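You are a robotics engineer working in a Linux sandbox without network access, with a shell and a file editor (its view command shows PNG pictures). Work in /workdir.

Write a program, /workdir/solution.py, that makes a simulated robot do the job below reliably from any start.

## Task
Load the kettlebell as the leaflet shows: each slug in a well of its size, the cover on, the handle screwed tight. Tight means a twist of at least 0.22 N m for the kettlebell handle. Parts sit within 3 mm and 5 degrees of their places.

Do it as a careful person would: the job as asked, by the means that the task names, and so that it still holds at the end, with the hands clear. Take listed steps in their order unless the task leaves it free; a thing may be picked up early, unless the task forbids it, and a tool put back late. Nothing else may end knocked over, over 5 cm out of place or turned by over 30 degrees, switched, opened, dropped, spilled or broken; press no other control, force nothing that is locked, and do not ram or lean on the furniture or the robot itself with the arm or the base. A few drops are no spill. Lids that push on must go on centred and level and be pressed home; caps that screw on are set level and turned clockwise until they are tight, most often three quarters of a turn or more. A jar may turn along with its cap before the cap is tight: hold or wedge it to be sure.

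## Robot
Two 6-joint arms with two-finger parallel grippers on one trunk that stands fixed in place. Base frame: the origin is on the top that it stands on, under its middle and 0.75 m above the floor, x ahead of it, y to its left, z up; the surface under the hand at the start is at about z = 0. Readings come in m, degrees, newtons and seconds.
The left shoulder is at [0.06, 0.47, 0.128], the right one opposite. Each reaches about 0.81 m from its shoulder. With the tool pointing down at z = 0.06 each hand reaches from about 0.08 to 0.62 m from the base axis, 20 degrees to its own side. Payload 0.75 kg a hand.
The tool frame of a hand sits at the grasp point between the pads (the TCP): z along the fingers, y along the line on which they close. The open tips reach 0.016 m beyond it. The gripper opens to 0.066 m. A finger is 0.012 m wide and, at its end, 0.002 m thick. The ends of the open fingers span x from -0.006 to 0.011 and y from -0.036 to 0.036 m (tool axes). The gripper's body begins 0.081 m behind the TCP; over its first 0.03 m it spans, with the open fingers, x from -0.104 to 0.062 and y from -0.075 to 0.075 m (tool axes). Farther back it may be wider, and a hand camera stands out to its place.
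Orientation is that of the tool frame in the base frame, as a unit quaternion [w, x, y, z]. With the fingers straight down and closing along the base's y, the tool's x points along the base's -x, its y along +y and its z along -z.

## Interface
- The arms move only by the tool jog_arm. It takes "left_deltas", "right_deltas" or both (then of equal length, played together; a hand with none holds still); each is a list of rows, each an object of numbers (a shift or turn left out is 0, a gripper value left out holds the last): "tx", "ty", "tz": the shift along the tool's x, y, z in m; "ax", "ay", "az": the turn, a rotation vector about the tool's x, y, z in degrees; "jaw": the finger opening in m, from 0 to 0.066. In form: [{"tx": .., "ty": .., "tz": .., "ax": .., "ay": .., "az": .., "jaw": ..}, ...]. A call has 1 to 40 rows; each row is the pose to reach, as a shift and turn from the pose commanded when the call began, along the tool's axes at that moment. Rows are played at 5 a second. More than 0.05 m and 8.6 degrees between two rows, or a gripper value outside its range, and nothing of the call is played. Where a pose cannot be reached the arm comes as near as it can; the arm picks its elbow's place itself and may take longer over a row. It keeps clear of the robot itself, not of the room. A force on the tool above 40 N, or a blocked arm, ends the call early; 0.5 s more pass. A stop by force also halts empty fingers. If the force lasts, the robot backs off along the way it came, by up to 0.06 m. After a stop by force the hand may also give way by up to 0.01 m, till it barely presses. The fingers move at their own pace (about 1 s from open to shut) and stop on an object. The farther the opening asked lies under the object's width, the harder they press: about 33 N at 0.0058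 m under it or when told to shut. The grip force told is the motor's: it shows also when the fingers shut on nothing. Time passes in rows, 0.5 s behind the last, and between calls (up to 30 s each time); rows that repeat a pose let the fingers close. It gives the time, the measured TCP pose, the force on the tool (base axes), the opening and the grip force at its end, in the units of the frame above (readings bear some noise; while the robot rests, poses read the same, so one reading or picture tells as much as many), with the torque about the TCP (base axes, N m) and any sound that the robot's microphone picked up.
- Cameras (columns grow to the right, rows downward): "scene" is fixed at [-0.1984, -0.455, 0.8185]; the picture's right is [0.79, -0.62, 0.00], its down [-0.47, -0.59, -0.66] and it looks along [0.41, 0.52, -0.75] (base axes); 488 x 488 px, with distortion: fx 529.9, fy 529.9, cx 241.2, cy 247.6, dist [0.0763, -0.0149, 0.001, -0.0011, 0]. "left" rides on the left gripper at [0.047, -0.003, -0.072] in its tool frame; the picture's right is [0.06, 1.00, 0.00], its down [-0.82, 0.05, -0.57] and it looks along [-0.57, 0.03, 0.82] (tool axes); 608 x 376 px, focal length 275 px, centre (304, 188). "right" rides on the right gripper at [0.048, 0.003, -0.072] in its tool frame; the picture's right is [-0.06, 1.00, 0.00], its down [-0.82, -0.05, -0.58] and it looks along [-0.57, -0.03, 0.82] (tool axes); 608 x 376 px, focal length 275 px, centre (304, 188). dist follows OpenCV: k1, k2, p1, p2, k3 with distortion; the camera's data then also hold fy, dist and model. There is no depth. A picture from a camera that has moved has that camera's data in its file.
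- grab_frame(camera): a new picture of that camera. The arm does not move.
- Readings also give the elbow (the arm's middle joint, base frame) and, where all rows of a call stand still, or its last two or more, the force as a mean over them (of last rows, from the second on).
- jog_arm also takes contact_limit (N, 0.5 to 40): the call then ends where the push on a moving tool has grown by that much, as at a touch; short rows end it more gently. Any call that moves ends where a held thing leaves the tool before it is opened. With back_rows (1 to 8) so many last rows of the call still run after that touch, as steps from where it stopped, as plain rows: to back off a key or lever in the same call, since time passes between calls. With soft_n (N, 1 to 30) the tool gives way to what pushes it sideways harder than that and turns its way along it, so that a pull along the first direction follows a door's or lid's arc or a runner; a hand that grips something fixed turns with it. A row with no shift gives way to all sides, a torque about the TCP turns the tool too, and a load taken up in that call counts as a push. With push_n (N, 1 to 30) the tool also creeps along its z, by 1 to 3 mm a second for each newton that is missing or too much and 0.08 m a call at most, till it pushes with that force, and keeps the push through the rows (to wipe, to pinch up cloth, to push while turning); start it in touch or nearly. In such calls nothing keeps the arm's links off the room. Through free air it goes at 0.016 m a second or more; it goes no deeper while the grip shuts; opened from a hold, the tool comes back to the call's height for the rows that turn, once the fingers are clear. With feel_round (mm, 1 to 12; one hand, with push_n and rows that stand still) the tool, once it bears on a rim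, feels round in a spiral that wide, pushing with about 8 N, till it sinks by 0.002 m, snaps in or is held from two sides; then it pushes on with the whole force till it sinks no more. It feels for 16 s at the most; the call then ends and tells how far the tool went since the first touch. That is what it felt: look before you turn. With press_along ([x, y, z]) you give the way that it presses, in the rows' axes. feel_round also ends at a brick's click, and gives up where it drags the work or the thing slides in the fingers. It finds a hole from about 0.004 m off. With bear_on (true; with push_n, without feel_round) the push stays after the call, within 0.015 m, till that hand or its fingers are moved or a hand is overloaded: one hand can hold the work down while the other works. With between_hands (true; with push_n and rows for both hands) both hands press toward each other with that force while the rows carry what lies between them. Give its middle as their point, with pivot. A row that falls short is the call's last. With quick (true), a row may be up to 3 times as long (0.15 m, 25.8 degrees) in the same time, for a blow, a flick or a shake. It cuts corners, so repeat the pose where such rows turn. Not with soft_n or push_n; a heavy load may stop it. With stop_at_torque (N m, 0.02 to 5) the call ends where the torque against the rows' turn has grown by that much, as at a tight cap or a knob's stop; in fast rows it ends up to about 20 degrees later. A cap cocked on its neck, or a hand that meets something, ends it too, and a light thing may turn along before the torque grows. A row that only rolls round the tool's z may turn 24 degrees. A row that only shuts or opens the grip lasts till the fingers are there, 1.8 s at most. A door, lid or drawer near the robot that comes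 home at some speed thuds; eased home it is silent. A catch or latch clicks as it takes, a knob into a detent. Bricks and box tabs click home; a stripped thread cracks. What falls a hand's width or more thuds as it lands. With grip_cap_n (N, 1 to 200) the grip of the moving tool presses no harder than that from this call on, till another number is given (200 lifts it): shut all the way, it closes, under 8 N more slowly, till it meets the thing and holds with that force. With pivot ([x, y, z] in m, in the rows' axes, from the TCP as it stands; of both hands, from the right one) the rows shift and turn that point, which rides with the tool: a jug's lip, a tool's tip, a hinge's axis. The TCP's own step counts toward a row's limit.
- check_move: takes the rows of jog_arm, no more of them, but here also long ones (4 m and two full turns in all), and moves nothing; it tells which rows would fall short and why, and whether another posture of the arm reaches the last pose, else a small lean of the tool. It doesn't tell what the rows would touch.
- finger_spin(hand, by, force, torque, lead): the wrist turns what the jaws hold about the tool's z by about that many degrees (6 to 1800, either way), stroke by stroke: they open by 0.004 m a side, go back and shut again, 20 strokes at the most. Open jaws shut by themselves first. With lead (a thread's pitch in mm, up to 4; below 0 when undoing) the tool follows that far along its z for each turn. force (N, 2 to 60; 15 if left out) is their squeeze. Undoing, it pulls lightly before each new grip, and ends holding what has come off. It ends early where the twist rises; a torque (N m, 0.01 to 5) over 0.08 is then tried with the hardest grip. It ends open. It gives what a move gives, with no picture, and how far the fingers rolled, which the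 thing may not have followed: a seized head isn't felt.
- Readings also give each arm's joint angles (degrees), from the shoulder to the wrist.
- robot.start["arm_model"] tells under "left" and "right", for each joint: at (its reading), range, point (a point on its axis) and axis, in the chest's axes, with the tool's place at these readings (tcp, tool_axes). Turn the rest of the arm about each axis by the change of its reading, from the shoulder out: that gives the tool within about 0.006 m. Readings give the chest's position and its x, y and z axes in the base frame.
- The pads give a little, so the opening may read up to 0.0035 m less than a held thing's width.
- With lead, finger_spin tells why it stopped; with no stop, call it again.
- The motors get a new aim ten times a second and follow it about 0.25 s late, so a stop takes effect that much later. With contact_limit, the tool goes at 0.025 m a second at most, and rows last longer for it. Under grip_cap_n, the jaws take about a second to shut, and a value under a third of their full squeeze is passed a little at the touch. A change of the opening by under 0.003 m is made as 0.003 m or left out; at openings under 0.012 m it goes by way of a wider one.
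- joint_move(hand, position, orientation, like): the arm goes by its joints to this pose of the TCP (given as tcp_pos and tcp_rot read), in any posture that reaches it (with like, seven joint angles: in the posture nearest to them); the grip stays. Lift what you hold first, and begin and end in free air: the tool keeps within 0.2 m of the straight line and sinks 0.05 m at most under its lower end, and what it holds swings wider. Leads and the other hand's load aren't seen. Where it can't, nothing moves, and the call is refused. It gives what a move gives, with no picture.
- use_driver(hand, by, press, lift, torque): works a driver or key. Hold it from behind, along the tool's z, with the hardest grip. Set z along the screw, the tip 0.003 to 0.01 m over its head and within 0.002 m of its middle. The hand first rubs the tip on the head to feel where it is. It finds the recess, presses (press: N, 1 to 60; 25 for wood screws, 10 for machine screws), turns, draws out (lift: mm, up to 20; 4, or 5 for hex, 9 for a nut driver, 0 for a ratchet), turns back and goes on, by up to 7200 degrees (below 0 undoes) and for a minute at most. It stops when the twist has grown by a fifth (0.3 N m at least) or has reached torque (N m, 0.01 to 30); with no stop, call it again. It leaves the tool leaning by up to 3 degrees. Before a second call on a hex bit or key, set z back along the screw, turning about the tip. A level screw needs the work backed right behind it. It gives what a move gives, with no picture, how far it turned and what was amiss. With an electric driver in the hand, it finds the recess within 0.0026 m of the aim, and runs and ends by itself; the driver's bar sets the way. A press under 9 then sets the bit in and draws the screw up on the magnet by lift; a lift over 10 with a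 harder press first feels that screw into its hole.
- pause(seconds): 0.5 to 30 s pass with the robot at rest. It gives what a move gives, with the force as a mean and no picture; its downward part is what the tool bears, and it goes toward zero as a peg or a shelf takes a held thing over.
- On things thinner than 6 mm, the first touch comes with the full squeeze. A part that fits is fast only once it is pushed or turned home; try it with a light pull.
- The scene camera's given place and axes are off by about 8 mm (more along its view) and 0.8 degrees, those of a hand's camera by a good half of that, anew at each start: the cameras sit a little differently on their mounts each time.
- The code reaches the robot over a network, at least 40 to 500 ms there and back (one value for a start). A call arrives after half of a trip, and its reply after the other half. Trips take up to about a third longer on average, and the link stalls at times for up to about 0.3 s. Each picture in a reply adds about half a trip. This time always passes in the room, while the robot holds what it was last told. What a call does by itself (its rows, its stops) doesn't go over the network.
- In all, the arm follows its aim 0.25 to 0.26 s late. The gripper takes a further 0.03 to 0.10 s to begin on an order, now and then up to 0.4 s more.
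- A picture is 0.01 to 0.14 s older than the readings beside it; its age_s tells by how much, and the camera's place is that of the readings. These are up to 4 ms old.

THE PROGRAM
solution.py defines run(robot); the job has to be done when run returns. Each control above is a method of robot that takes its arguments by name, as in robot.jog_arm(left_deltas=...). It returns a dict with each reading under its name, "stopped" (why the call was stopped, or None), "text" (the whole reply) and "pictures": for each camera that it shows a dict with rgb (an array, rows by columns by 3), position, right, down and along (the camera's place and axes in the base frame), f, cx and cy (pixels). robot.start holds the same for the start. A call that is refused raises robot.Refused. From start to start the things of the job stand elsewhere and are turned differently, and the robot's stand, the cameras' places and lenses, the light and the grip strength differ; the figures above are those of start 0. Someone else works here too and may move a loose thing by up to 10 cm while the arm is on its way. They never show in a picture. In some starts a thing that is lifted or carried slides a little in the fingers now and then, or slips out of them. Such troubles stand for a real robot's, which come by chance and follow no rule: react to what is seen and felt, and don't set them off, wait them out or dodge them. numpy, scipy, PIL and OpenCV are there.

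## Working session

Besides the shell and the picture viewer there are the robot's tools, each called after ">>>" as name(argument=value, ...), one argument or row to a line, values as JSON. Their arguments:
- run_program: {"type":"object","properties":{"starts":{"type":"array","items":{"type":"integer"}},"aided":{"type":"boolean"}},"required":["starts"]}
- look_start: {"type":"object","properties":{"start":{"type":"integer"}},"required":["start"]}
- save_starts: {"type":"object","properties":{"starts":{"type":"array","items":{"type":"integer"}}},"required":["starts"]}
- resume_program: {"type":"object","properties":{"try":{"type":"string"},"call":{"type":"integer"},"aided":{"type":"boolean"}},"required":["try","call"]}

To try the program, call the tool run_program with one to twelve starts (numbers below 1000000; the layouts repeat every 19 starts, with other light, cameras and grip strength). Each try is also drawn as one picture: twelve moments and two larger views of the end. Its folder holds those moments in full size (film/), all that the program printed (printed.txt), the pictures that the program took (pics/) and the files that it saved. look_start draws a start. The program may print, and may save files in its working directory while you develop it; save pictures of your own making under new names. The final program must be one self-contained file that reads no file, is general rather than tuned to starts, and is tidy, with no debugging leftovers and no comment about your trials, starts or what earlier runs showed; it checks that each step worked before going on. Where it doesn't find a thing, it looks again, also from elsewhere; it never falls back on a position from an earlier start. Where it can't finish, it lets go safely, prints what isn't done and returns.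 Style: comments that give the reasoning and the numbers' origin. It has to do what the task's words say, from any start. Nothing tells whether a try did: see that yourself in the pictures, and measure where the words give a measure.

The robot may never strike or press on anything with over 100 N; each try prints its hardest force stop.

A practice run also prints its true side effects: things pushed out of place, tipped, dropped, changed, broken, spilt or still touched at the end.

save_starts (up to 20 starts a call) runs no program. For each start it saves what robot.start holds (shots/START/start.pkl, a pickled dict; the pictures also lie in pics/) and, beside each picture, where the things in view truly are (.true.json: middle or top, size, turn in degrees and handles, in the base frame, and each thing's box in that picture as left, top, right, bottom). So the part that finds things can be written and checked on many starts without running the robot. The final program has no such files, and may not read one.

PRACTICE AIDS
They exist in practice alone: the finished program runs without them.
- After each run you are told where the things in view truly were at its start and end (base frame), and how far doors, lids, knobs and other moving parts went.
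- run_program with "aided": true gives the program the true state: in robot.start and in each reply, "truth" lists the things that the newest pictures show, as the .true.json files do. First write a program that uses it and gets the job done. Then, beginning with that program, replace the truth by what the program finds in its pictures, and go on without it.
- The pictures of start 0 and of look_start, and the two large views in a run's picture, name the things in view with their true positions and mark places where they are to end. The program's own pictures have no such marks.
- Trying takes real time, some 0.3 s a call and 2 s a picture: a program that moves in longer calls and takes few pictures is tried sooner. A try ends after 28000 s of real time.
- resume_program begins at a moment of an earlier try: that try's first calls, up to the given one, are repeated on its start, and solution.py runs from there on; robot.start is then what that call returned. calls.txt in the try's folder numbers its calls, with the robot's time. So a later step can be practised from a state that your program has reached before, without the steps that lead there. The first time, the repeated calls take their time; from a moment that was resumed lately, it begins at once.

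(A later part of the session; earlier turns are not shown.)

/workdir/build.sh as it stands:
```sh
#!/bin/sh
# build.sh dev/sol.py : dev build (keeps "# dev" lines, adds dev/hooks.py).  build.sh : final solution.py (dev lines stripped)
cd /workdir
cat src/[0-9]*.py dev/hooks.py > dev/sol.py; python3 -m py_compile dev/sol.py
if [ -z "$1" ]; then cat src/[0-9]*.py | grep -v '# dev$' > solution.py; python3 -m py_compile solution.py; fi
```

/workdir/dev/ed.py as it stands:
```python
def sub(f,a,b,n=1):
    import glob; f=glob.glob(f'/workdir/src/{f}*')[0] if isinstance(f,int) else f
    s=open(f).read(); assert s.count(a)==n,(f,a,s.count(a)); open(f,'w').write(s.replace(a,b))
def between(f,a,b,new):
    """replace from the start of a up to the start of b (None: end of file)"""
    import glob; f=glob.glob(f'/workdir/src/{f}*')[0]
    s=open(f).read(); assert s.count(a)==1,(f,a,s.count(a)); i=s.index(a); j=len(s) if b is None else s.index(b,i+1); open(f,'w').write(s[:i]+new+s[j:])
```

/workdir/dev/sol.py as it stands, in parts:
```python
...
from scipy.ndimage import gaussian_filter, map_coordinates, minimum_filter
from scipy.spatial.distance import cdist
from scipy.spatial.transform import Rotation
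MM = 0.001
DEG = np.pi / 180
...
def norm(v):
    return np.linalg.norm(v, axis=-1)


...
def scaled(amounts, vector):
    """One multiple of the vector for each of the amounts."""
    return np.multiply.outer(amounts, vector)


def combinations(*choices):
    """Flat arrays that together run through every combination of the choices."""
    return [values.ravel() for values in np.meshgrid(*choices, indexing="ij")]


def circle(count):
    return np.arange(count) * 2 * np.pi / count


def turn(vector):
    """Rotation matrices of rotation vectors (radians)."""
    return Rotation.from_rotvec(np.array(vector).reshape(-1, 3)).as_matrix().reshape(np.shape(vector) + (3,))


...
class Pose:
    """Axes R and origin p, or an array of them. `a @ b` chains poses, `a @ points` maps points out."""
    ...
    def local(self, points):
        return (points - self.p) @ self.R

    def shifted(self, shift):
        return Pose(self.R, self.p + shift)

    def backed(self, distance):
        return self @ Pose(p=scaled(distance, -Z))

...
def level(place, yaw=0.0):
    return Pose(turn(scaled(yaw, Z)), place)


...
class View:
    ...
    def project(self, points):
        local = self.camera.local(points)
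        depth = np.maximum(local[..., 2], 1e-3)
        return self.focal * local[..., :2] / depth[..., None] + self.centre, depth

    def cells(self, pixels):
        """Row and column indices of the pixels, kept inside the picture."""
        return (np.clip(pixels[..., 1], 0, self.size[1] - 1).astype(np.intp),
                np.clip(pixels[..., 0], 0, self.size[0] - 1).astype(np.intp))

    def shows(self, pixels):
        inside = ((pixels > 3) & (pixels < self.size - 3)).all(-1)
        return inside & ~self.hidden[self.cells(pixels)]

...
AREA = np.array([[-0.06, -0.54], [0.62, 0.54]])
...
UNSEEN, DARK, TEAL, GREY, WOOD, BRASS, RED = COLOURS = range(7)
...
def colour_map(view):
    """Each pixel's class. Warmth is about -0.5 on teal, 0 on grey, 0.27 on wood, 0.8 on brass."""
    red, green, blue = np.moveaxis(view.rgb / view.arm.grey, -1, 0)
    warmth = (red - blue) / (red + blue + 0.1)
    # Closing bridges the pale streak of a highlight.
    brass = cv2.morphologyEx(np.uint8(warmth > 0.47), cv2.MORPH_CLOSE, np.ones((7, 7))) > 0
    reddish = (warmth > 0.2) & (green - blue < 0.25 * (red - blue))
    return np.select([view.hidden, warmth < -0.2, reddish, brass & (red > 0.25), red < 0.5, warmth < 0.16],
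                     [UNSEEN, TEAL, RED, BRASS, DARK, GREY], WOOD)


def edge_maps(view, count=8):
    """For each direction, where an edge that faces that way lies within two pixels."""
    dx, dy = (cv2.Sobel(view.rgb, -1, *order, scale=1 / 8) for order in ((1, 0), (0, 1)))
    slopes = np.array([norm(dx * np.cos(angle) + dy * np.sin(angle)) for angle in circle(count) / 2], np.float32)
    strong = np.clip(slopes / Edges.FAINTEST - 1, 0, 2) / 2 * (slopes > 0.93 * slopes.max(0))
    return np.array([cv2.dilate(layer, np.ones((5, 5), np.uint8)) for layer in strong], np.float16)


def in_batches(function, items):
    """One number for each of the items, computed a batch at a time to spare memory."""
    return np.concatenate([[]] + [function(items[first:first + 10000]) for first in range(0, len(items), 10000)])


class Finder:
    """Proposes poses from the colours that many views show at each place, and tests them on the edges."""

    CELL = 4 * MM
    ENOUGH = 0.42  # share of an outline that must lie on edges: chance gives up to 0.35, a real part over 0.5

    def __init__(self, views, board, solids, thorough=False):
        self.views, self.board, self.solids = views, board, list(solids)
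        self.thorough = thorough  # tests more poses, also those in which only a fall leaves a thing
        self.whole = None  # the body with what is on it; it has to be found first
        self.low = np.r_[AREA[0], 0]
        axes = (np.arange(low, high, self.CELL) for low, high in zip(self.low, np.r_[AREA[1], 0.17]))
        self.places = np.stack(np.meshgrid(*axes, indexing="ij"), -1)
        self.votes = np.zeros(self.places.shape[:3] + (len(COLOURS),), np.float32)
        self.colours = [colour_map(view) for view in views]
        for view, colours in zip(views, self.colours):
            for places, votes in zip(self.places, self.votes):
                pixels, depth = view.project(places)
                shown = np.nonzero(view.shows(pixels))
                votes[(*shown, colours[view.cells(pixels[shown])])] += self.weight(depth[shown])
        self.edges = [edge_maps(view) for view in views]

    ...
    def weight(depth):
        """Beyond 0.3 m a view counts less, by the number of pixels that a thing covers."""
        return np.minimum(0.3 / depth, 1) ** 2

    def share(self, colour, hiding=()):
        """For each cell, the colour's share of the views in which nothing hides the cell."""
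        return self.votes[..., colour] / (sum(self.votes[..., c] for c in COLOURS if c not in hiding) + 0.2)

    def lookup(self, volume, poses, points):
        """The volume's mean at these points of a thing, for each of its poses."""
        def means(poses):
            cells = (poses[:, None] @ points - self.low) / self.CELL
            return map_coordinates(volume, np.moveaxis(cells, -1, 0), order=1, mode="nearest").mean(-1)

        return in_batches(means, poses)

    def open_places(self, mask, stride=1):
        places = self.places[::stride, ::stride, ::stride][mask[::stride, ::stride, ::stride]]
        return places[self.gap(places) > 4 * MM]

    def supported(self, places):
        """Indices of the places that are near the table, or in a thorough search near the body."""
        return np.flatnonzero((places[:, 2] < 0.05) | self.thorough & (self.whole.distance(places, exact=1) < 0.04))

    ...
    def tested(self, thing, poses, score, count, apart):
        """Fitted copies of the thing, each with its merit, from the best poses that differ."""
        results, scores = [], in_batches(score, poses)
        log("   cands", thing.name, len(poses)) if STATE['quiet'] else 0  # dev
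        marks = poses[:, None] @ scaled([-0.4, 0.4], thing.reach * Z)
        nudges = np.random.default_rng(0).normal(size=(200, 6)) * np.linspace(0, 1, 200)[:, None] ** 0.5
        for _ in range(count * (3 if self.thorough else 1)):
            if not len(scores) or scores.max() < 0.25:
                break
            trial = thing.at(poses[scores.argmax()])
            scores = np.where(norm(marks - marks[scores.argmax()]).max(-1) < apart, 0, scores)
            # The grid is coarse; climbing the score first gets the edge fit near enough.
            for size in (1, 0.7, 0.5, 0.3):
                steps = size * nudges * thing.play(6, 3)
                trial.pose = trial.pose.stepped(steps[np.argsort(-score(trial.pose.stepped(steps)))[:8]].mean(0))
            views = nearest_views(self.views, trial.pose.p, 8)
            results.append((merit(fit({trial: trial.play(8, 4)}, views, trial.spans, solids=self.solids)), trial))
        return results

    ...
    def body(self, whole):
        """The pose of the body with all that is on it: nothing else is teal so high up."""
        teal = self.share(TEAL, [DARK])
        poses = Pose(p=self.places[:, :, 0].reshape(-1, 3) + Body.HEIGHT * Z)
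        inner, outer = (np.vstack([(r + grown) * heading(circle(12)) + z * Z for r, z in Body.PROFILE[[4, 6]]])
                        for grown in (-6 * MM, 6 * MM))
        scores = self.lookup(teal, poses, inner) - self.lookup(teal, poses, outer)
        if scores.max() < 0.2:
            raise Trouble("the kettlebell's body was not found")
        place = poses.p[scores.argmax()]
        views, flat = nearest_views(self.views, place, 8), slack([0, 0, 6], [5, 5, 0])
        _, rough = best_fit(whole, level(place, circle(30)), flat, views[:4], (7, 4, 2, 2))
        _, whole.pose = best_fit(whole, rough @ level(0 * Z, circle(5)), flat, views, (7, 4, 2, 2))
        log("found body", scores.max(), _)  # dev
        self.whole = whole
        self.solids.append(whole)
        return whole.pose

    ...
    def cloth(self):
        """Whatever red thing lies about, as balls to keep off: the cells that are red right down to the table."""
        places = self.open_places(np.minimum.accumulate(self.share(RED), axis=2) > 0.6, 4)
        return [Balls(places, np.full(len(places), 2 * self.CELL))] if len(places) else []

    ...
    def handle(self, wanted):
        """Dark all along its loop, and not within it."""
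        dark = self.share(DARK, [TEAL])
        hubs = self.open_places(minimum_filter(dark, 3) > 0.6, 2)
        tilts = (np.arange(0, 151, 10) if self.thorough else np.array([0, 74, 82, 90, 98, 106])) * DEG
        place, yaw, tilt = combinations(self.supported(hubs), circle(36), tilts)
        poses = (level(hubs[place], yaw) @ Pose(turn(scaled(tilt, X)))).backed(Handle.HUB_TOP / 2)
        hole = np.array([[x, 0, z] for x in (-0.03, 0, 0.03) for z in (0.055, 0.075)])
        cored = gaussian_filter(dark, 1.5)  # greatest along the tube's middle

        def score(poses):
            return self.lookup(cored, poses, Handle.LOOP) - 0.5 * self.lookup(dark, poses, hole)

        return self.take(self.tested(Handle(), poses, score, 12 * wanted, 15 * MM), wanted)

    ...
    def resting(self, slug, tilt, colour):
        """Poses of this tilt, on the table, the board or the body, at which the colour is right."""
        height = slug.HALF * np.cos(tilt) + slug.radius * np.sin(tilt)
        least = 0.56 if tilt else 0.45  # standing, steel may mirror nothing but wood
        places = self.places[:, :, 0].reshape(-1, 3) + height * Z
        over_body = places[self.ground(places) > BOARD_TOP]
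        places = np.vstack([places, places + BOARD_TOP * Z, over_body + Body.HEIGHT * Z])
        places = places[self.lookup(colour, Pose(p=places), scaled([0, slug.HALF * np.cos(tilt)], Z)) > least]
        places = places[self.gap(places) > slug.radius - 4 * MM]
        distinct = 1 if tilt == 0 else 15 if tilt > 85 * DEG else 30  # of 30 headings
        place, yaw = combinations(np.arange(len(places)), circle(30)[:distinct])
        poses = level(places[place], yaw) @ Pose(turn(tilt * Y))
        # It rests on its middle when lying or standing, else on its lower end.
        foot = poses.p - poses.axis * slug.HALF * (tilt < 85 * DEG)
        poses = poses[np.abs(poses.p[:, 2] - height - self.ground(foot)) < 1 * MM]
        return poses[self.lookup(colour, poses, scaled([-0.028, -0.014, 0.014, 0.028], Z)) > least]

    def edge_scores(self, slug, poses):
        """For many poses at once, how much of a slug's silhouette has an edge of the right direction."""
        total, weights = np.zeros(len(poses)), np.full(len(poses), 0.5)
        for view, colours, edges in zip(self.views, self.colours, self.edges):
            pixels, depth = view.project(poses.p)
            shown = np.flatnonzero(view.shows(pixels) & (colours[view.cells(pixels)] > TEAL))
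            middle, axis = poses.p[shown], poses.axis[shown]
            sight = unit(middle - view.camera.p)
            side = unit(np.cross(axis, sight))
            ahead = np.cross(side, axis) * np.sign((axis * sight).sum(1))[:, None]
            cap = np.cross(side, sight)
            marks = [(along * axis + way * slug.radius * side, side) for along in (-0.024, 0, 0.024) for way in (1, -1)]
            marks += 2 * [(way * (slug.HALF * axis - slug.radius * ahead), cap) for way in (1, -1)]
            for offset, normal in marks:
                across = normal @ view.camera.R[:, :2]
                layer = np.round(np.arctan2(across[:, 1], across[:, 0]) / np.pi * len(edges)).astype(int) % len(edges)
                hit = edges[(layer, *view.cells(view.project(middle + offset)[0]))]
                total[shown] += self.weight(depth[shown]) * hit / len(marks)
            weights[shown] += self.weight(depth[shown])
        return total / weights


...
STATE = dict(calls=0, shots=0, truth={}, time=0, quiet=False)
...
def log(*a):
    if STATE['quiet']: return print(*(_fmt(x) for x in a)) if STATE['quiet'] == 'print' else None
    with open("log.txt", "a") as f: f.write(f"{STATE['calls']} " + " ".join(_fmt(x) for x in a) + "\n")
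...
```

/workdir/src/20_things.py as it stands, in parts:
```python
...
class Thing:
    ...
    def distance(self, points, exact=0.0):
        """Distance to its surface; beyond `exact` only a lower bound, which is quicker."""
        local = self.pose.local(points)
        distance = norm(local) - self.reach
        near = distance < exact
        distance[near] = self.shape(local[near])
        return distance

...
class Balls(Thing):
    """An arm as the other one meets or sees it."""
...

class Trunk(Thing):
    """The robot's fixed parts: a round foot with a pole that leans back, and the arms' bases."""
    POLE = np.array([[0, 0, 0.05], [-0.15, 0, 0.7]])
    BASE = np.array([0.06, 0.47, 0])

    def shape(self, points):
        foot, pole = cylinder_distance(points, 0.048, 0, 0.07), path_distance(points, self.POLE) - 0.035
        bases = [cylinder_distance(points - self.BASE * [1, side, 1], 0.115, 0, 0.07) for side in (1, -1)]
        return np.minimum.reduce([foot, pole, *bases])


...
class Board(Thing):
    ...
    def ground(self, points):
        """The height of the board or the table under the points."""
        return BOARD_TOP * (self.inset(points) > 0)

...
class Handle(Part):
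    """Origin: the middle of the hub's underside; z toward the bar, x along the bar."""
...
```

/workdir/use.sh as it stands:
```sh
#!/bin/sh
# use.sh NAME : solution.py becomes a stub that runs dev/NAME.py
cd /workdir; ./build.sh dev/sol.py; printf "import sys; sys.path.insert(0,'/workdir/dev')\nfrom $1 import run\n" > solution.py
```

>>> run_program(
  starts=[100,101,102,103,104,105,106,107,108,109],
)

```text
start 100: the program ran to its end; ended at 763 s after 350 calls; force stops 0; side effects: none; picture: runs/023_start100/film.png
truly, at the start (base frame, m): kettlebell body middle [0.295, -0.007, 0.075], turned -97.0 degrees; thick steel slug middle [0.227, 0.277, 0.034], turned 70.0 degrees; thin brass slug middle [0.278, 0.252, 0.046], turned 112.0 degrees; thick steel slug middle [0.45, 0.038, 0.046], turned -30.0 degrees; thick steel slug middle [0.493, -0.071, 0.014], turned -97.0 degrees; thin brass slug middle [0.372, 0.08, 0.046], turned -102.0 degrees; kettlebell cover middle [0.217, -0.199, 0.035], turned 136.0 degrees; kettlebell handle middle [0.384, -0.184, 0.074], turned -97.0 degrees; kettlebell board middle [0.335, -0.012, 0.011], turned -97.0 degrees; kettlebell leaflet middle [0.628, -0.032, 0.133], turned -94.0 degrees; red gym shorts middle [0.547, 0.429, 0.032], its own corners (two of the hem, then the upper outer ends) [[0.505, 0.442, 0.001], [0.501, 0.318, 0.002], [0.607, 0.304, 0.006], [0.645, 0.43, 0.002]], the middle of its top edge [0.567, 0.352, 0.001], 18% lying open
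truly, at the end (base frame, m): kettlebell body middle [0.295, -0.008, 0.075], turned -97.0 degrees; kettlebell cover middle [0.295, -0.008, 0.103], turned 136.0 degrees; kettlebell handle middle [0.295, -0.008, 0.188], turned -161.0 degrees; red gym shorts middle [0.547, 0.429, 0.032], its own corners (two of the hem, then the upper outer ends) [[0.505, 0.442, 0.001], [0.501, 0.318, 0.002], [0.607, 0.304, 0.006], [0.645, 0.43, 0.002]], the middle of its top edge [0.567, 0.352, 0.001], 18% lying open
Trouble: the steel slug slipped out of the fingers.
The kettlebell is loaded and its handle is tight.

start 101: the program did not end by itself; ended at 80 s after 34 calls; force stops 0; side effects: none; picture: runs/023_start101/film.png
truly, at the start (base frame, m): kettlebell body middle [0.185, -0.034, 0.075], turned -91.0 degrees; thick steel slug middle [0.231, 0.209, 0.046], turned -132.0 degrees; thin brass slug middle [0.157, 0.246, 0.034], turned 133.0 degrees; thick steel slug middle [0.216, 0.146, 0.046], turned -23.0 degrees; thick steel slug middle [0.298, 0.033, 0.046], turned 178.0 degrees; thin brass slug middle [0.323, 0.099, 0.046], turned -156.0 degrees; kettlebell cover middle [0.12, -0.241, 0.035], turned -58.0 degrees; kettlebell handle middle [0.325, -0.246, 0.029], turned -110.0 degrees; kettlebell leaflet middle [0.484, -0.041, 0.133], turned -91.0 degrees; kettlebell board middle [0.225, -0.035, 0.011], turned -91.0 degrees; red gym shorts middle [0.394, 0.425, 0.032], its own corners (two of the hem, then the upper outer ends) [[0.351, 0.434, 0.001], [0.359, 0.31, 0.002], [0.465, 0.307, 0.006], [0.491, 0.435, 0.002]], the middle of its top edge [0.421, 0.35, 0.001], 18% lying open
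truly, at the end (base frame, m): kettlebell body middle [0.185, -0.034, 0.075], turned -91.0 degrees; thick steel slug middle [0.231, 0.209, 0.046], turned -132.0 degrees; thin brass slug middle [0.157, 0.246, 0.034], turned 133.0 degrees; thick steel slug middle [0.216, 0.146, 0.046], turned -23.0 degrees; thick steel slug middle [0.298, 0.033, 0.046], turned 178.0 degrees; thin brass slug middle [0.323, 0.099, 0.046], turned -156.0 degrees; kettlebell cover middle [0.12, -0.241, 0.035], turned -58.0 degrees; kettlebell handle middle [0.325, -0.246, 0.029], turned -110.0 degrees; kettlebell leaflet middle [0.484, -0.041, 0.133], turned -91.0 degrees; red gym shorts middle [0.394, 0.425, 0.032], its own corners (two of the hem, then the upper outer ends) [[0.351, 0.434, 0.001], [0.359, 0.31, 0.002], [0.465, 0.307, 0.006], [0.491, 0.435, 0.002]], the middle of its top edge [0.421, 0.35, 0.001], 18% lying open; kettlebell board middle [0.225, -0.035, 0.011], turned -91.0 degrees

start 102: the program ran to its end; ended at 872 s after 371 calls; force stops 0; side effects: none; picture: runs/023_start102/film.png
truly, at the start (base frame, m): kettlebell body middle [0.324, -0.036, 0.075], turned 78.0 degrees; thick steel slug middle [0.308, 0.259, 0.014], turned -174.0 degrees; thin brass slug middle [0.105, 0.191, 0.011], turned 94.0 degrees; thick steel slug middle [0.411, 0.139, 0.046], turned -178.0 degrees; thick steel slug middle [0.401, 0.084, 0.046], turned -116.0 degrees; thin brass slug middle [0.238, 0.122, 0.046], turned -107.0 degrees; kettlebell cover middle [0.14, -0.23, 0.034], turned -19.0 degrees; kettlebell handle middle [0.334, -0.248, 0.029], turned 19.0 degrees; kettlebell board middle [0.28, -0.045, 0.011], turned -91.0 degrees; kettlebell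 leaflet middle [0.534, -0.04, 0.133], turned -90.0 degrees; red gym shorts middle [0.429, 0.422, 0.032], its own corners (two of the hem, then the upper outer ends) [[0.385, 0.43, 0.001], [0.398, 0.307, 0.002], [0.504, 0.307, 0.006], [0.526, 0.436, 0.002]], the middle of its top edge [0.458, 0.348, 0.001], 18% lying open
truly, at the end (base frame, m): kettlebell body middle [0.324, -0.036, 0.075], turned 78.0 degrees; kettlebell cover middle [0.324, -0.037, 0.103], turned -49.0 degrees; kettlebell handle middle [0.324, -0.036, 0.188], turned -147.0 degrees; red gym shorts middle [0.429, 0.422, 0.032], its own corners (two of the hem, then the upper outer ends) [[0.385, 0.43, 0.001], [0.398, 0.307, 0.002], [0.504, 0.307, 0.006], [0.526, 0.436, 0.002]], the middle of its top edge [0.458, 0.348, 0.001], 18% lying open
Trouble: the brass slug is not where it was.
The kettlebell is loaded and its handle is tight.

start 103: the program ran to its end; ended at 811 s after 310 calls; force stops 0; side effects: none; picture: runs/023_start103/film.png
truly, at the start (base frame, m): kettlebell body middle [0.211, -0.063, 0.075], turned -95.0 degrees; thick steel slug middle [0.204, 0.188, 0.046], turned 109.0 degrees; thin brass slug middle [0.105, 0.181, 0.011], turned -96.0 degrees; thick steel slug middle [0.393, 0.112, 0.046], turned -23.0 degrees; thick steel slug middle [0.35, -0.034, 0.046], turned -8.0 degrees; thin brass slug middle [0.351, -0.091, 0.046], turned -81.0 degrees; kettlebell cover middle [0.145, -0.221, 0.035], turned -178.0 degrees; kettlebell handle middle [0.325, -0.256, 0.028], turned 101.0 degrees; kettlebell leaflet middle [0.513, -0.085, 0.133], turned -95.0 degrees; kettlebell board middle [0.25, -0.066, 0.011], turned -95.0 degrees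; red gym shorts middle [0.451, 0.38, 0.032], its own corners (two of the hem, then the upper outer ends) [[0.409, 0.392, 0.001], [0.409, 0.268, 0.002], [0.514, 0.257, 0.006], [0.549, 0.383, 0.002]], the middle of its top edge [0.473, 0.303, 0.001], 18% lying open
truly, at the end (base frame, m): kettlebell body middle [0.21, -0.062, 0.075], turned -96.0 degrees; kettlebell cover middle [0.21, -0.063, 0.103], turned -177.0 degrees; kettlebell handle middle [0.21, -0.062, 0.188], turned -131.0 degrees; red gym shorts middle [0.451, 0.38, 0.032], its own corners (two of the hem, then the upper outer ends) [[0.409, 0.392, 0.001], [0.409, 0.268, 0.002], [0.514, 0.257, 0.006], [0.549, 0.383, 0.002]], the middle of its top edge [0.473, 0.303, 0.001], 18% lying open; kettlebell leaflet middle [0.513, -0.085, 0.133], turned -95.0 degrees
The kettlebell is loaded and its handle is tight.

start 104: the program ran to its end; ended at 890 s after 342 calls; force stops 0; side effects: none; picture: runs/023_start104/film.png
truly, at the start (base frame, m): kettlebell body middle [0.242, 0.016, 0.075], turned 93.0 degrees; thick steel slug middle [0.086, 0.135, 0.046], turned -114.0 degrees; thin brass slug middle [0.142, 0.199, 0.046], turned -103.0 degrees; thick steel slug middle [0.304, 0.198, 0.046], turned -41.0 degrees; thick steel slug middle [0.251, 0.21, 0.046], turned -24.0 degrees; thin brass slug middle [0.216, 0.136, 0.046], turned -75.0 degrees; kettlebell cover middle [0.117, -0.235, 0.033], turned 32.0 degrees; kettlebell handle middle [0.297, -0.171, 0.074], turned -85.0 degrees; kettlebell leaflet middle [0.477, 0.034, 0.133], turned -85.0 degrees; kettlebell board middle [0.213, -0.013, 0.011], turned -85.0 degrees; red gym shorts middle [0.335, 0.462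, 0.032], its own corners (two of the hem, then the upper outer ends) [[0.292, 0.466, 0.001], [0.312, 0.344, 0.002], [0.418, 0.351, 0.006], [0.431, 0.481, 0.002]], the middle of its top edge [0.37, 0.389, 0.001], 18% lying open
truly, at the end (base frame, m): kettlebell body middle [0.244, 0.016, 0.075], turned 91.0 degrees; kettlebell cover middle [0.244, 0.017, 0.103], turned 15.0 degrees; kettlebell handle middle [0.244, 0.016, 0.188], turned -165.0 degrees; red gym shorts middle [0.335, 0.462, 0.032], its own corners (two of the hem, then the upper outer ends) [[0.292, 0.466, 0.001], [0.312, 0.344, 0.002], [0.418, 0.351, 0.006], [0.431, 0.481, 0.002]], the middle of its top edge [0.37, 0.389, 0.001], 18% lying open
Trouble: the handle slipped out of the fingers.
The kettlebell is loaded and its handle is tight.

start 105: the program ran to its end; ended at 914 s after 379 calls; force stops 0; side effects: none; picture: runs/023_start105/film.png
truly, at the start (base frame, m): kettlebell body middle [0.186, 0.0, 0.075], turned -95.0 degrees; thick steel slug middle [0.335, 0.29, 0.014], turned 178.0 degrees; thin brass slug middle [0.096, 0.179, 0.034], turned -76.0 degrees; thick steel slug middle [0.354, 0.192, 0.046], turned -162.0 degrees; thick steel slug middle [0.332, -0.034, 0.046], turned 154.0 degrees; thin brass slug middle [0.236, 0.152, 0.046], turned 6.0 degrees; kettlebell cover middle [0.064, -0.148, 0.033], turned 179.0 degrees; kettlebell handle middle [0.306, -0.179, 0.029], turned -118.0 degrees; kettlebell leaflet middle [0.484, -0.028, 0.133], turned -95.0 degrees; kettlebell board middle [0.226, -0.004, 0.011], turned -95.0 degrees; red gym shorts middle [0.431, 0.421, 0.032], its own corners (two of the hem, then the upper outer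 ends) [[0.389, 0.434, 0.001], [0.389, 0.31, 0.001], [0.492, 0.297, 0.006], [0.529, 0.422, 0.002]], the middle of its top edge [0.451, 0.344, 0.001], 18% lying open
truly, at the end (base frame, m): kettlebell body middle [0.184, -0.011, 0.075], turned -84.0 degrees; kettlebell cover middle [0.183, -0.011, 0.103], turned 148.0 degrees; kettlebell handle middle [0.184, -0.011, 0.188], turned 106.0 degrees; red gym shorts middle [0.431, 0.421, 0.032], its own corners (two of the hem, then the upper outer ends) [[0.389, 0.434, 0.001], [0.389, 0.31, 0.001], [0.492, 0.297, 0.006], [0.529, 0.422, 0.002]], the middle of its top edge [0.451, 0.344, 0.001], 18% lying open
Trouble: the steel slug slipped out of the fingers.
The kettlebell is loaded and its handle is tight.

start 106: the program ran to its end; ended at 906 s after 382 calls; force stops 1, the hardest at 48 N; side effects: none; picture: runs/023_start106/film.png
truly, at the start (base frame, m): kettlebell body middle [0.292, 0.001, 0.075], turned -91.0 degrees; thick steel slug middle [0.265, -0.116, 0.046], turned 176.0 degrees; thin brass slug middle [0.158, 0.207, 0.011], turned -93.0 degrees; thick steel slug middle [0.409, -0.088, 0.046], turned -9.0 degrees; thick steel slug middle [0.313, 0.111, 0.046], turned 15.0 degrees; thin brass slug middle [0.391, -0.016, 0.046], turned -19.0 degrees; kettlebell cover middle [0.231, -0.234, 0.033], turned -70.0 degrees; kettlebell handle middle [0.451, 0.06, 0.031], turned 91.0 degrees; kettlebell board middle [0.332, 0.0, 0.011], turned -91.0 degrees; kettlebell leaflet middle [0.592, -0.004, 0.133], turned -91.0 degrees; red gym shorts middle [0.481, 0.478, 0.032], its own corners (two of the hem, then the upper outer ends) [[0.438, 0.486, 0.001], [0.451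, 0.363, 0.002], [0.557, 0.363, 0.006], [0.578, 0.492, 0.002]], the middle of its top edge [0.511, 0.404, 0.001], 18% lying open
truly, at the end (base frame, m): kettlebell body middle [0.294, 0.002, 0.075], turned -94.0 degrees; kettlebell cover middle [0.294, 0.003, 0.103], turned -73.0 degrees; kettlebell handle middle [0.294, 0.002, 0.188], turned 62.0 degrees; red gym shorts middle [0.481, 0.478, 0.032], its own corners (two of the hem, then the upper outer ends) [[0.438, 0.486, 0.001], [0.451, 0.363, 0.002], [0.557, 0.363, 0.006], [0.578, 0.492, 0.002]], the middle of its top edge [0.511, 0.404, 0.001], 18% lying open
Trouble: the fingers missed the brass slug.
The kettlebell is loaded and its handle is tight.

start 107: the program ran to its end; ended at 1463 s after 557 calls; force stops 1, the hardest at 41 N; side effects: none; picture: runs/023_start107/film.png
truly, at the start (base frame, m): kettlebell body middle [0.318, -0.119, 0.075], turned 48.0 degrees; thick steel slug middle [0.088, 0.084, 0.014], turned 95.0 degrees; thin brass slug middle [0.152, 0.032, 0.046], turned -35.0 degrees; thick steel slug middle [0.255, 0.088, 0.046], turned -7.0 degrees; thick steel slug middle [0.331, 0.077, 0.046], turned -77.0 degrees; thin brass slug middle [0.388, 0.038, 0.046], turned -41.0 degrees; kettlebell cover middle [0.243, -0.356, 0.035], turned 77.0 degrees; kettlebell handle middle [0.382, -0.337, 0.025], turned 93.0 degrees; kettlebell board middle [0.278, -0.121, 0.011], turned -90.0 degrees; kettlebell leaflet middle [0.55, -0.125, 0.133], turned -89.0 degrees; red gym shorts middle [0.434, 0.359, 0.032], its own corners (two of the hem, then the upper outer ends) [[0.39, 0.366, 0.001], [0.406, 0.243, 0.002], [0.512, 0.246, 0.006], [0.53, 0.376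, 0.002]], the middle of its top edge [0.466, 0.286, 0.001], 18% lying open
truly, at the end (base frame, m): kettlebell body middle [0.318, -0.119, 0.075], turned 48.0 degrees; kettlebell cover middle [0.318, -0.118, 0.103], turned 94.0 degrees; kettlebell handle middle [0.318, -0.119, 0.188], turned -40.0 degrees; red gym shorts middle [0.434, 0.359, 0.032], its own corners (two of the hem, then the upper outer ends) [[0.39, 0.366, 0.001], [0.406, 0.243, 0.002], [0.512, 0.246, 0.006], [0.53, 0.376, 0.002]], the middle of its top edge [0.466, 0.286, 0.001], 18% lying open; kettlebell leaflet middle [0.55, -0.125, 0.133], turned -89.0 degrees; kettlebell board middle [0.278, -0.12, 0.011], turned -90.0 degrees
Trouble: the handle is not in the hand as expected.
Trouble: the handle is not in the hand as expected.
Trouble: the handle is not in the hand as expected.
Trouble: the handle is not in the hand as expected.
The kettlebell is loaded and its handle is tight.

start 108: the program ran to its end; ended at 740 s after 331 calls; force stops 0; side effects: none; picture: runs/023_start108/film.png
truly, at the start (base frame, m): kettlebell body middle [0.21, 0.009, 0.075], turned -96.0 degrees; thick steel slug middle [0.066, -0.077, 0.014], turned 84.0 degrees; thin brass slug middle [0.17, 0.311, 0.011], turned -12.0 degrees; thick steel slug middle [0.383, 0.219, 0.046], turned 84.0 degrees; thick steel slug middle [0.314, 0.118, 0.046], turned -172.0 degrees; thin brass slug middle [0.337, 0.026, 0.046], turned 22.0 degrees; kettlebell cover middle [0.134, -0.233, 0.032], turned -36.0 degrees; kettlebell handle middle [0.304, -0.166, 0.074], turned -96.0 degrees; kettlebell leaflet middle [0.505, -0.023, 0.133], turned -96.0 degrees; kettlebell board middle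 [0.25, 0.005, 0.011], turned -96.0 degrees; red gym shorts middle [0.453, 0.45, 0.032], its own corners (two of the hem, then the upper outer ends) [[0.411, 0.463, 0.001], [0.41, 0.339, 0.002], [0.515, 0.327, 0.006], [0.551, 0.453, 0.002]], the middle of its top edge [0.474, 0.373, 0.001], 18% lying open
truly, at the end (base frame, m): kettlebell body middle [0.211, 0.008, 0.075], turned -96.0 degrees; kettlebell cover middle [0.21, 0.008, 0.103], turned -36.0 degrees; kettlebell handle middle [0.211, 0.008, 0.188], turned -101.0 degrees; red gym shorts middle [0.453, 0.45, 0.032], its own corners (two of the hem, then the upper outer ends) [[0.411, 0.463, 0.001], [0.41, 0.339, 0.002], [0.515, 0.327, 0.006], [0.551, 0.453, 0.002]], the middle of its top edge [0.474, 0.373, 0.001], 18% lying open
The kettlebell is loaded and its handle is tight.

start 109: the program ran to its end; ended at 1694 s after 575 calls; force stops 0; side effects: none; picture: runs/023_start109/film.png
truly, at the start (base frame, m): kettlebell body middle [0.188, -0.019, 0.075], turned -95.0 degrees; thick steel slug middle [0.113, 0.14, 0.046], turned -37.0 degrees; thin brass slug middle [0.107, 0.241, 0.034], turned 134.0 degrees; thick steel slug middle [0.361, 0.104, 0.046], turned -44.0 degrees; thick steel slug middle [0.337, -0.194, 0.046], turned 46.0 degrees; thin brass slug middle [0.408, 0.156, 0.03], turned -162.0 degrees; kettlebell cover middle [0.207, -0.257, 0.035], turned -175.0 degrees; kettlebell handle middle [0.329, -0.079, 0.024], turned -107.0 degrees; kettlebell leaflet middle [0.493, -0.045, 0.133], turned -96.0 degrees; kettlebell board middle [0.228, -0.022, 0.011], turned -95.0 degrees
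truly, at the end (base frame, m): kettlebell body middle [0.188, -0.019, 0.075], turned -95.0 degrees; kettlebell cover middle [0.187, -0.019, 0.103], turned -164.0 degrees; kettlebell handle middle [0.188, -0.019, 0.188], turned 34.0 degrees; red gym shorts middle [0.424, 0.427, 0.032], its own corners (two of the hem, then the upper outer ends) [[0.382, 0.438, 0.001], [0.383, 0.314, 0.002], [0.488, 0.304, 0.006], [0.522, 0.431, 0.002]], the middle of its top edge [0.447, 0.35, 0.001], 18% lying open
Trouble: the steel slug slipped out of the fingers.
Trouble: the steel slug slipped out of the fingers.
Trouble: the steel slug slipped out of the fingers.
Trouble: the brass slug slipped out of the fingers.
Trouble: the handle slipped out of the fingers.
The kettlebell is loaded and its handle is tight.
```

```bash
cd /workdir/dev; python3 - <<'E'
from ed import *
between(55,'def in_batches','class Finder','')
sub(10,'''def circle(count):''','''def in_batches(function, items):
    """One number for each of the items, computed a batch at a time to spare memory."""
    return np.concatenate([[]] + [function(items[first:first + 5000]) for first in range(0, len(items), 5000)])


def circle(count):''')
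sub(10,'''from scipy.spatial.distance''','''from scipy.spatial import cKDTree
from scipy.spatial.distance''')
sub(20,"distance[near] = self.shape(local[near])","distance[near] = in_batches(self.shape, local[near])")
sub(20,'''class Trunk(Thing):''','''class Heap(Thing):
    """Something shapeless: all that is within `radius` of the places."""

    def __init__(self, places, radius):
        super().__init__(Pose(p=places.mean(0)))
        self.tree, self.radius = cKDTree(places - self.pose.p), radius
        self.reach = norm(self.tree.data).max() + radius

    def shape(self, points):
        return self.tree.query(points)[0] - self.radius


class Trunk(Thing):''')
sub(55,"as balls to keep off: the cells","to keep off it: the cells")
sub(55,"[Balls(places, np.full(len(places), 2 * self.CELL))]","[Heap(places, 2 * self.CELL)]")
sub(55,"[UNSEEN, TEAL, RED, BRASS, DARK, GREY], WOOD)","[UNSEEN, TEAL, RED, BRASS, DARK, GREY], WOOD).astype(np.uint8)")
sub(55,'''"""For each direction, where an edge that faces that way lies within two pixels."""''','''"""For each direction, how plainly (0 to 255) an edge that faces that way lies within two pixels."""''')
sub(55,"np.array([cv2.dilate(layer, np.ones((5, 5), np.uint8)) for layer in strong], np.float16)","np.array([cv2.dilate(np.uint8(255 * layer), np.ones((5, 5), np.uint8)) for layer in strong])")
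sub(55,"view.project(middle + offset)[0]))]\n","view.project(middle + offset)[0]))] / 255\n")
between(55,'''        axes = (np.arange(low, high''','''        self.edges = [''','''        xs, ys, zs = (np.arange(low, high, self.CELL) for low, high in zip(self.low, np.r_[AREA[1], 0.17]))
        floor = np.stack(np.broadcast_arrays(xs[:, None], ys, 0.0), -1)
        self.floor = floor.reshape(-1, 3)
        self.votes = np.zeros((len(COLOURS), len(xs), len(ys), len(zs)), np.float16)
        self.colours = [colour_map(view) for view in views]
        for view, colours in zip(views, self.colours):
            for layer, z in enumerate(zs):
                pixels, depth = view.project(floor + z * Z)
                shown = np.nonzero(view.shows(pixels))
                self.votes[(colours[view.cells(pixels[shown])], *shown, layer)] += self.weight(depth[shown])
''')
sub(55,'''        return self.votes[..., colour] / (sum(self.votes[..., c] for c in COLOURS if c not in hiding) + 0.2)
''','''        return self.votes[colour] / (sum(np.float32(self.votes[c]) for c in COLOURS if c not in hiding) + 0.2)
''')
sub(55,'''        places = self.places[::stride, ::stride, ::stride][mask[::stride, ::stride, ::stride]]
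''','''        """The middles of the marked cells that lie outside the things found so far."""
        places = self.low + stride * self.CELL * np.argwhere(mask[::stride, ::stride, ::stride])
''')
sub(55,"self.places[:, :, 0].reshape(-1, 3)","self.floor",2)
between(55,'''        distinct = 1 if tilt''','''    def edge_scores''','''
        def possible(poses):
            # It rests on its middle when lying or standing, else on its lower end.
            foot = poses.p - poses.axis * slug.HALF * (tilt < 85 * DEG)
            keep = np.abs(poses.p[:, 2] - height - self.ground(foot)) < 1 * MM
            keep[keep] = self.lookup(colour, poses[keep], scaled([-0.028, -0.014, 0.014, 0.028], Z)) > least
            return keep

        distinct = 1 if tilt == 0 else 15 if tilt > 85 * DEG else 30  # of 30 headings
        axes = turn(scaled(circle(30)[:distinct], Z)) @ turn(tilt * Y)
        way, place = np.nonzero([possible(Pose(R, places)) for R in axes])
        return Pose(axes[way], places[place])

''')
E
cd ..; ./build.sh x; export OMP_NUM_THREADS=1; python3 dev/mem.py 018_start48 & python3 dev/mem.py 014_start49 thorough; wait
```

```text
base ['83', '40', '42']
['304', '94', '51'] 7 [np.float64(0.89), np.float64(0.79), np.float64(0.83), np.float64(0.79), np.float64(0.79), np.float64(0.7), np.float64(0.56)]
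{'calibrate': (103, 47), '__init__': (137, 106), 'body': (121, 106), 'leaflet': (123, 106), 'cloth': (121, 106), 'seated': (107, 106), 'cover': (123, 106), 'handle': (154, 106), 'slugs': (199, 106), 'plan': (56, 2), 'route': (17, 2), 'free_spots': (2, 2), 'look': (20, 2)} ['304', '111', '51'] 107.561305809
base ['83', '40', '42']
['414', '128', '51'] 7 [np.float64(0.92), np.float64(0.71), np.float64(0.74), np.float64(0.55), np.float64(0.81), np.float64(0.78), np.float64(0.76)]
{'calibrate': (103, 47), '__init__': (168, 137), 'body': (152, 137), 'leaflet': (155, 137), 'cloth': (152, 137), 'seated': (138, 137), 'cover': (154, 137), 'handle': (306, 137), 'slugs': (221, 137), 'plan': (56, 2), 'route': (18, 2), 'free_spots': (2, 2), 'look': (19, 2)} ['414', '126', '51'] 234.171779653
```

View /workdir/runs/023_start109/film.png

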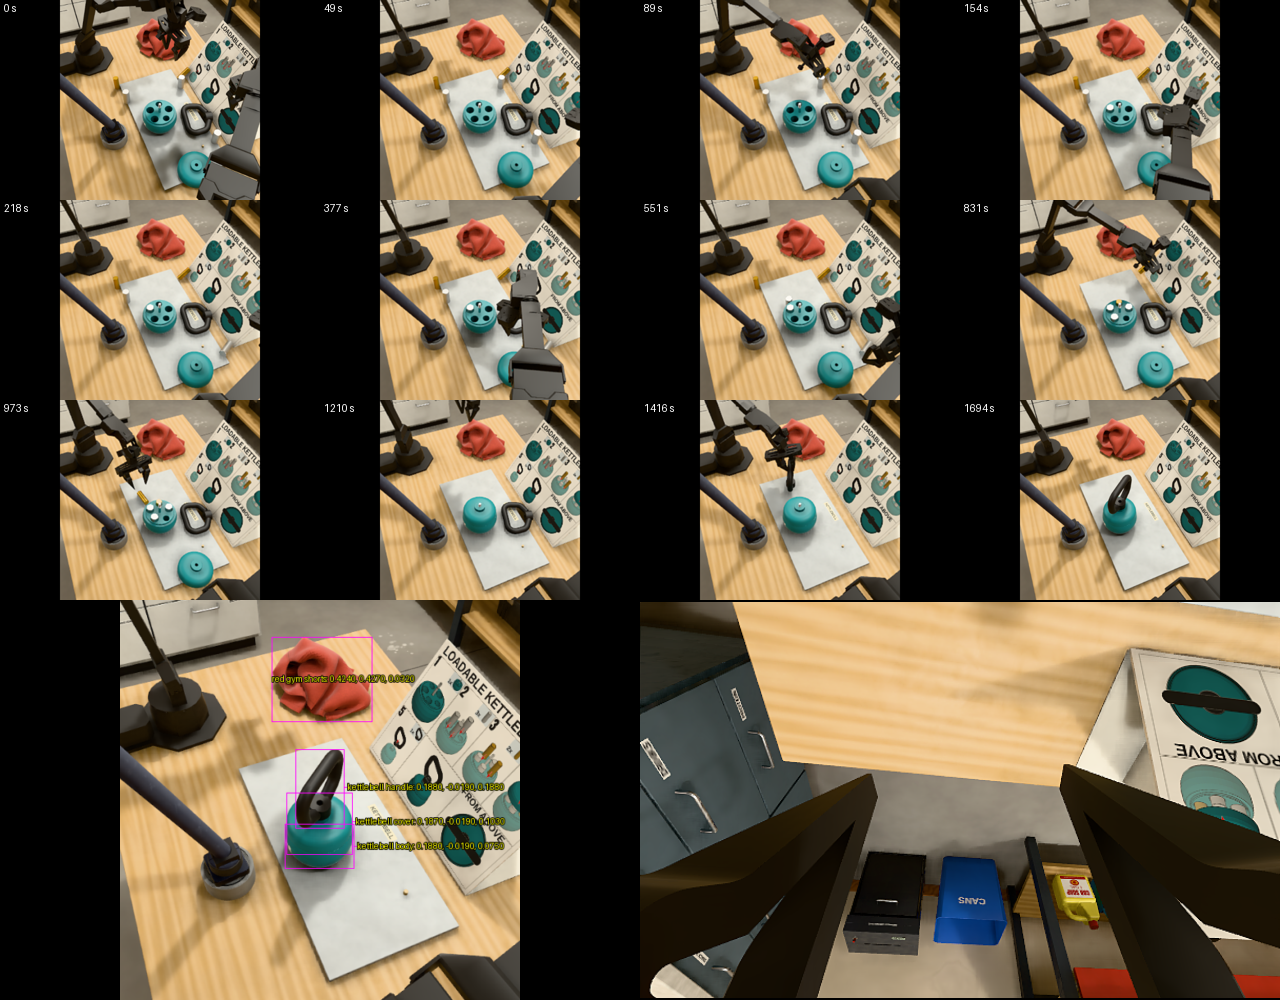

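```bash
cd /workdir/dev; python3 - <<'E'
from ed import *
sub(55,'''        log("   cands", thing.name, len(poses)) if STATE['quiet'] else 0  # dev
''','''        log("   cands", thing.name, len(poses)) if STATE['quiet'] else 0  # dev
        poses, scores = poses[scores > 0.25], scores[scores > 0.25]
''')
sub(55,"if not len(scores) or scores.max() < 0.25:","if not scores.any():")
sub(55,'''        place, yaw, tilt = combinations(self.supported(hubs), circle(36), tilts)
        poses = (level(hubs[place], yaw) @ Pose(turn(scaled(tilt, X)))).backed(Handle.HUB_TOP / 2)
''','''        yaw, tilt = combinations(circle(36), tilts)
        about_hub = Pose(turn(scaled(yaw, Z)) @ turn(scaled(tilt, X))).backed(Handle.HUB_TOP / 2)
        place, way = combinations(self.supported(hubs), range(len(about_hub)))
        poses = about_hub[way].shifted(hubs[place])
''')
E
cd ..; ./build.sh x; export OMP_NUM_THREADS=1; python3 dev/mem.py 018_start48 & python3 dev/mem.py 014_start49 thorough; wait; ./use.sh sol
```

```text
base ['83', '40', '42']
['276', '150', '51'] 7 [np.float64(0.89), np.float64(0.79), np.float64(0.83), np.float64(0.79), np.float64(0.79), np.float64(0.7), np.float64(0.56)]
{'calibrate': (103, 47), '__init__': (137, 106), 'body': (121, 106), 'leaflet': (123, 106), 'cloth': (121, 106), 'seated': (107, 106), 'cover': (123, 106), 'handle': (147, 106), 'slugs': (169, 106), 'plan': (56, 2), 'route': (17, 2), 'free_spots': (2, 2), 'look': (20, 2)} ['276', '147', '51'] 112.627346738
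base ['83', '40', '42']
['384', '118', '51'] 7 [np.float64(0.92), np.float64(0.71), np.float64(0.74), np.float64(0.55), np.float64(0.81), np.float64(0.78), np.float64(0.76)]
{'calibrate': (103, 47), '__init__': (168, 137), 'body': (152, 137), 'leaflet': (155, 137), 'cloth': (152, 137), 'seated': (138, 137), 'cover': (154, 137), 'handle': (276, 137), 'slugs': (191, 137), 'plan': (56, 2), 'route': (18, 2), 'free_spots': (2, 2), 'look': (19, 2)} ['384', '117', '51'] 246.907524691
```

>>> run_program(
  starts=[105,106,107,109],
  aided=true,
)

```text
start 105: the program ran to its end; ended at 923 s after 397 calls; force stops 0; side effects: none; picture: runs/024_start105/film.png
truly, at the start (base frame, m): kettlebell body middle [0.186, 0.0, 0.075], turned -95.0 degrees; thick steel slug middle [0.335, 0.29, 0.014], turned 178.0 degrees; thin brass slug middle [0.096, 0.179, 0.034], turned -76.0 degrees; thick steel slug middle [0.354, 0.192, 0.046], turned -162.0 degrees; thick steel slug middle [0.332, -0.034, 0.046], turned 154.0 degrees; thin brass slug middle [0.236, 0.152, 0.046], turned 6.0 degrees; kettlebell cover middle [0.064, -0.148, 0.033], turned 179.0 degrees; kettlebell handle middle [0.306, -0.179, 0.029], turned -118.0 degrees; kettlebell leaflet middle [0.484, -0.028, 0.133], turned -95.0 degrees; kettlebell board middle [0.226, -0.004, 0.011], turned -95.0 degrees; red gym shorts middle [0.431, 0.421, 0.032], its own corners (two of the hem, then the upper outer ends) [[0.389, 0.434, 0.001], [0.389, 0.31, 0.001], [0.492, 0.297, 0.006], [0.529, 0.422, 0.002]], the middle of its top edge [0.451, 0.344, 0.001], 18% lying open
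truly, at the end (base frame, m): kettlebell body middle [0.185, -0.011, 0.075], turned -86.0 degrees; kettlebell cover middle [0.184, -0.012, 0.103], turned 148.0 degrees; kettlebell handle middle [0.185, -0.011, 0.188], turned 125.0 degrees; red gym shorts middle [0.431, 0.421, 0.032], its own corners (two of the hem, then the upper outer ends) [[0.389, 0.434, 0.001], [0.389, 0.31, 0.001], [0.492, 0.297, 0.006], [0.529, 0.422, 0.002]], the middle of its top edge [0.451, 0.344, 0.001], 18% lying open
Trouble: the steel slug slipped out of the fingers.
The kettlebell is loaded and its handle is tight.

start 106: the program ran to its end; ended at 711 s after 334 calls; force stops 0; side effects: none; picture: runs/024_start106/film.png
truly, at the start (base frame, m): kettlebell body middle [0.292, 0.001, 0.075], turned -91.0 degrees; thick steel slug middle [0.265, -0.116, 0.046], turned 176.0 degrees; thin brass slug middle [0.158, 0.207, 0.011], turned -93.0 degrees; thick steel slug middle [0.409, -0.088, 0.046], turned -9.0 degrees; thick steel slug middle [0.313, 0.111, 0.046], turned 15.0 degrees; thin brass slug middle [0.391, -0.016, 0.046], turned -19.0 degrees; kettlebell cover middle [0.231, -0.234, 0.033], turned -70.0 degrees; kettlebell handle middle [0.451, 0.06, 0.031], turned 91.0 degrees; kettlebell board middle [0.332, 0.0, 0.011], turned -91.0 degrees; kettlebell leaflet middle [0.592, -0.004, 0.133], turned -91.0 degrees; red gym shorts middle [0.481, 0.478, 0.032], its own corners (two of the hem, then the upper outer ends) [[0.438, 0.486, 0.001], [0.451, 0.363, 0.002], [0.557, 0.363, 0.006], [0.578, 0.492, 0.002]], the middle of its top edge [0.511, 0.404, 0.001], 18% lying open
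truly, at the end (base frame, m): kettlebell body middle [0.304, 0.003, 0.075], turned -104.0 degrees; kettlebell cover middle [0.304, 0.003, 0.103], turned -83.0 degrees; kettlebell handle middle [0.304, 0.003, 0.188], turned 27.0 degrees; red gym shorts middle [0.481, 0.478, 0.032], its own corners (two of the hem, then the upper outer ends) [[0.438, 0.486, 0.001], [0.451, 0.363, 0.002], [0.557, 0.363, 0.006], [0.578, 0.492, 0.002]], the middle of its top edge [0.511, 0.404, 0.001], 18% lying open
The kettlebell is loaded and its handle is tight.

start 107: the program ran to its end; ended at 897 s after 373 calls; force stops 1, the hardest at 41 N; side effects: none; picture: runs/024_start107/film.png
truly, at the start (base frame, m): kettlebell body middle [0.318, -0.119, 0.075], turned 48.0 degrees; thick steel slug middle [0.088, 0.084, 0.014], turned 95.0 degrees; thin brass slug middle [0.152, 0.032, 0.046], turned -35.0 degrees; thick steel slug middle [0.255, 0.088, 0.046], turned -7.0 degrees; thick steel slug middle [0.331, 0.077, 0.046], turned -77.0 degrees; thin brass slug middle [0.388, 0.038, 0.046], turned -41.0 degrees; kettlebell cover middle [0.243, -0.356, 0.035], turned 77.0 degrees; kettlebell handle middle [0.382, -0.337, 0.025], turned 93.0 degrees; kettlebell board middle [0.278, -0.121, 0.011], turned -90.0 degrees; kettlebell leaflet middle [0.55, -0.125, 0.133], turned -89.0 degrees; red gym shorts middle [0.434, 0.359, 0.032], its own corners (two of the hem, then the upper outer ends) [[0.39, 0.366, 0.001], [0.406, 0.243, 0.002], [0.512, 0.246, 0.006], [0.53, 0.376, 0.002]], the middle of its top edge [0.466, 0.286, 0.001], 18% lying open
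truly, at the end (base frame, m): kettlebell body middle [0.317, -0.119, 0.075], turned 48.0 degrees; kettlebell cover middle [0.317, -0.12, 0.103], turned 92.0 degrees; kettlebell handle middle [0.317, -0.119, 0.188], turned -162.0 degrees; red gym shorts middle [0.434, 0.359, 0.032], its own corners (two of the hem, then the upper outer ends) [[0.39, 0.366, 0.001], [0.406, 0.243, 0.002], [0.512, 0.246, 0.006], [0.53, 0.376, 0.002]], the middle of its top edge [0.466, 0.286, 0.001], 18% lying open; kettlebell leaflet middle [0.55, -0.125, 0.133], turned -89.0 degrees
Trouble: the handle is not in the hand as expected.
The kettlebell is loaded and its handle is tight.

start 109: the program ran to its end; ended at 925 s after 359 calls; force stops 0; side effects: none; picture: runs/024_start109/film.png
truly, at the start (base frame, m): kettlebell body middle [0.188, -0.019, 0.075], turned -95.0 degrees; thick steel slug middle [0.113, 0.14, 0.046], turned -37.0 degrees; thin brass slug middle [0.107, 0.241, 0.034], turned 134.0 degrees; thick steel slug middle [0.361, 0.104, 0.046], turned -44.0 degrees; thick steel slug middle [0.337, -0.194, 0.046], turned 46.0 degrees; thin brass slug middle [0.408, 0.156, 0.03], turned -162.0 degrees; kettlebell cover middle [0.207, -0.257, 0.035], turned -175.0 degrees; kettlebell handle middle [0.329, -0.079, 0.024], turned -107.0 degrees; kettlebell leaflet middle [0.493, -0.045, 0.133], turned -96.0 degrees; kettlebell board middle [0.228, -0.022, 0.011], turned -95.0 degrees
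truly, at the end (base frame, m): kettlebell body middle [0.187, -0.018, 0.075], turned -95.0 degrees; kettlebell cover middle [0.187, -0.018, 0.103], turned -161.0 degrees; kettlebell handle middle [0.187, -0.018, 0.188], turned 34.0 degrees; red gym shorts middle [0.424, 0.427, 0.032], its own corners (two of the hem, then the upper outer ends) [[0.382, 0.438, 0.001], [0.383, 0.314, 0.002], [0.488, 0.304, 0.006], [0.522, 0.431, 0.002]], the middle of its top edge [0.447, 0.35, 0.001], 18% lying open
Trouble: the steel slug slipped out of the fingers.
The kettlebell is loaded and its handle is tight.
```

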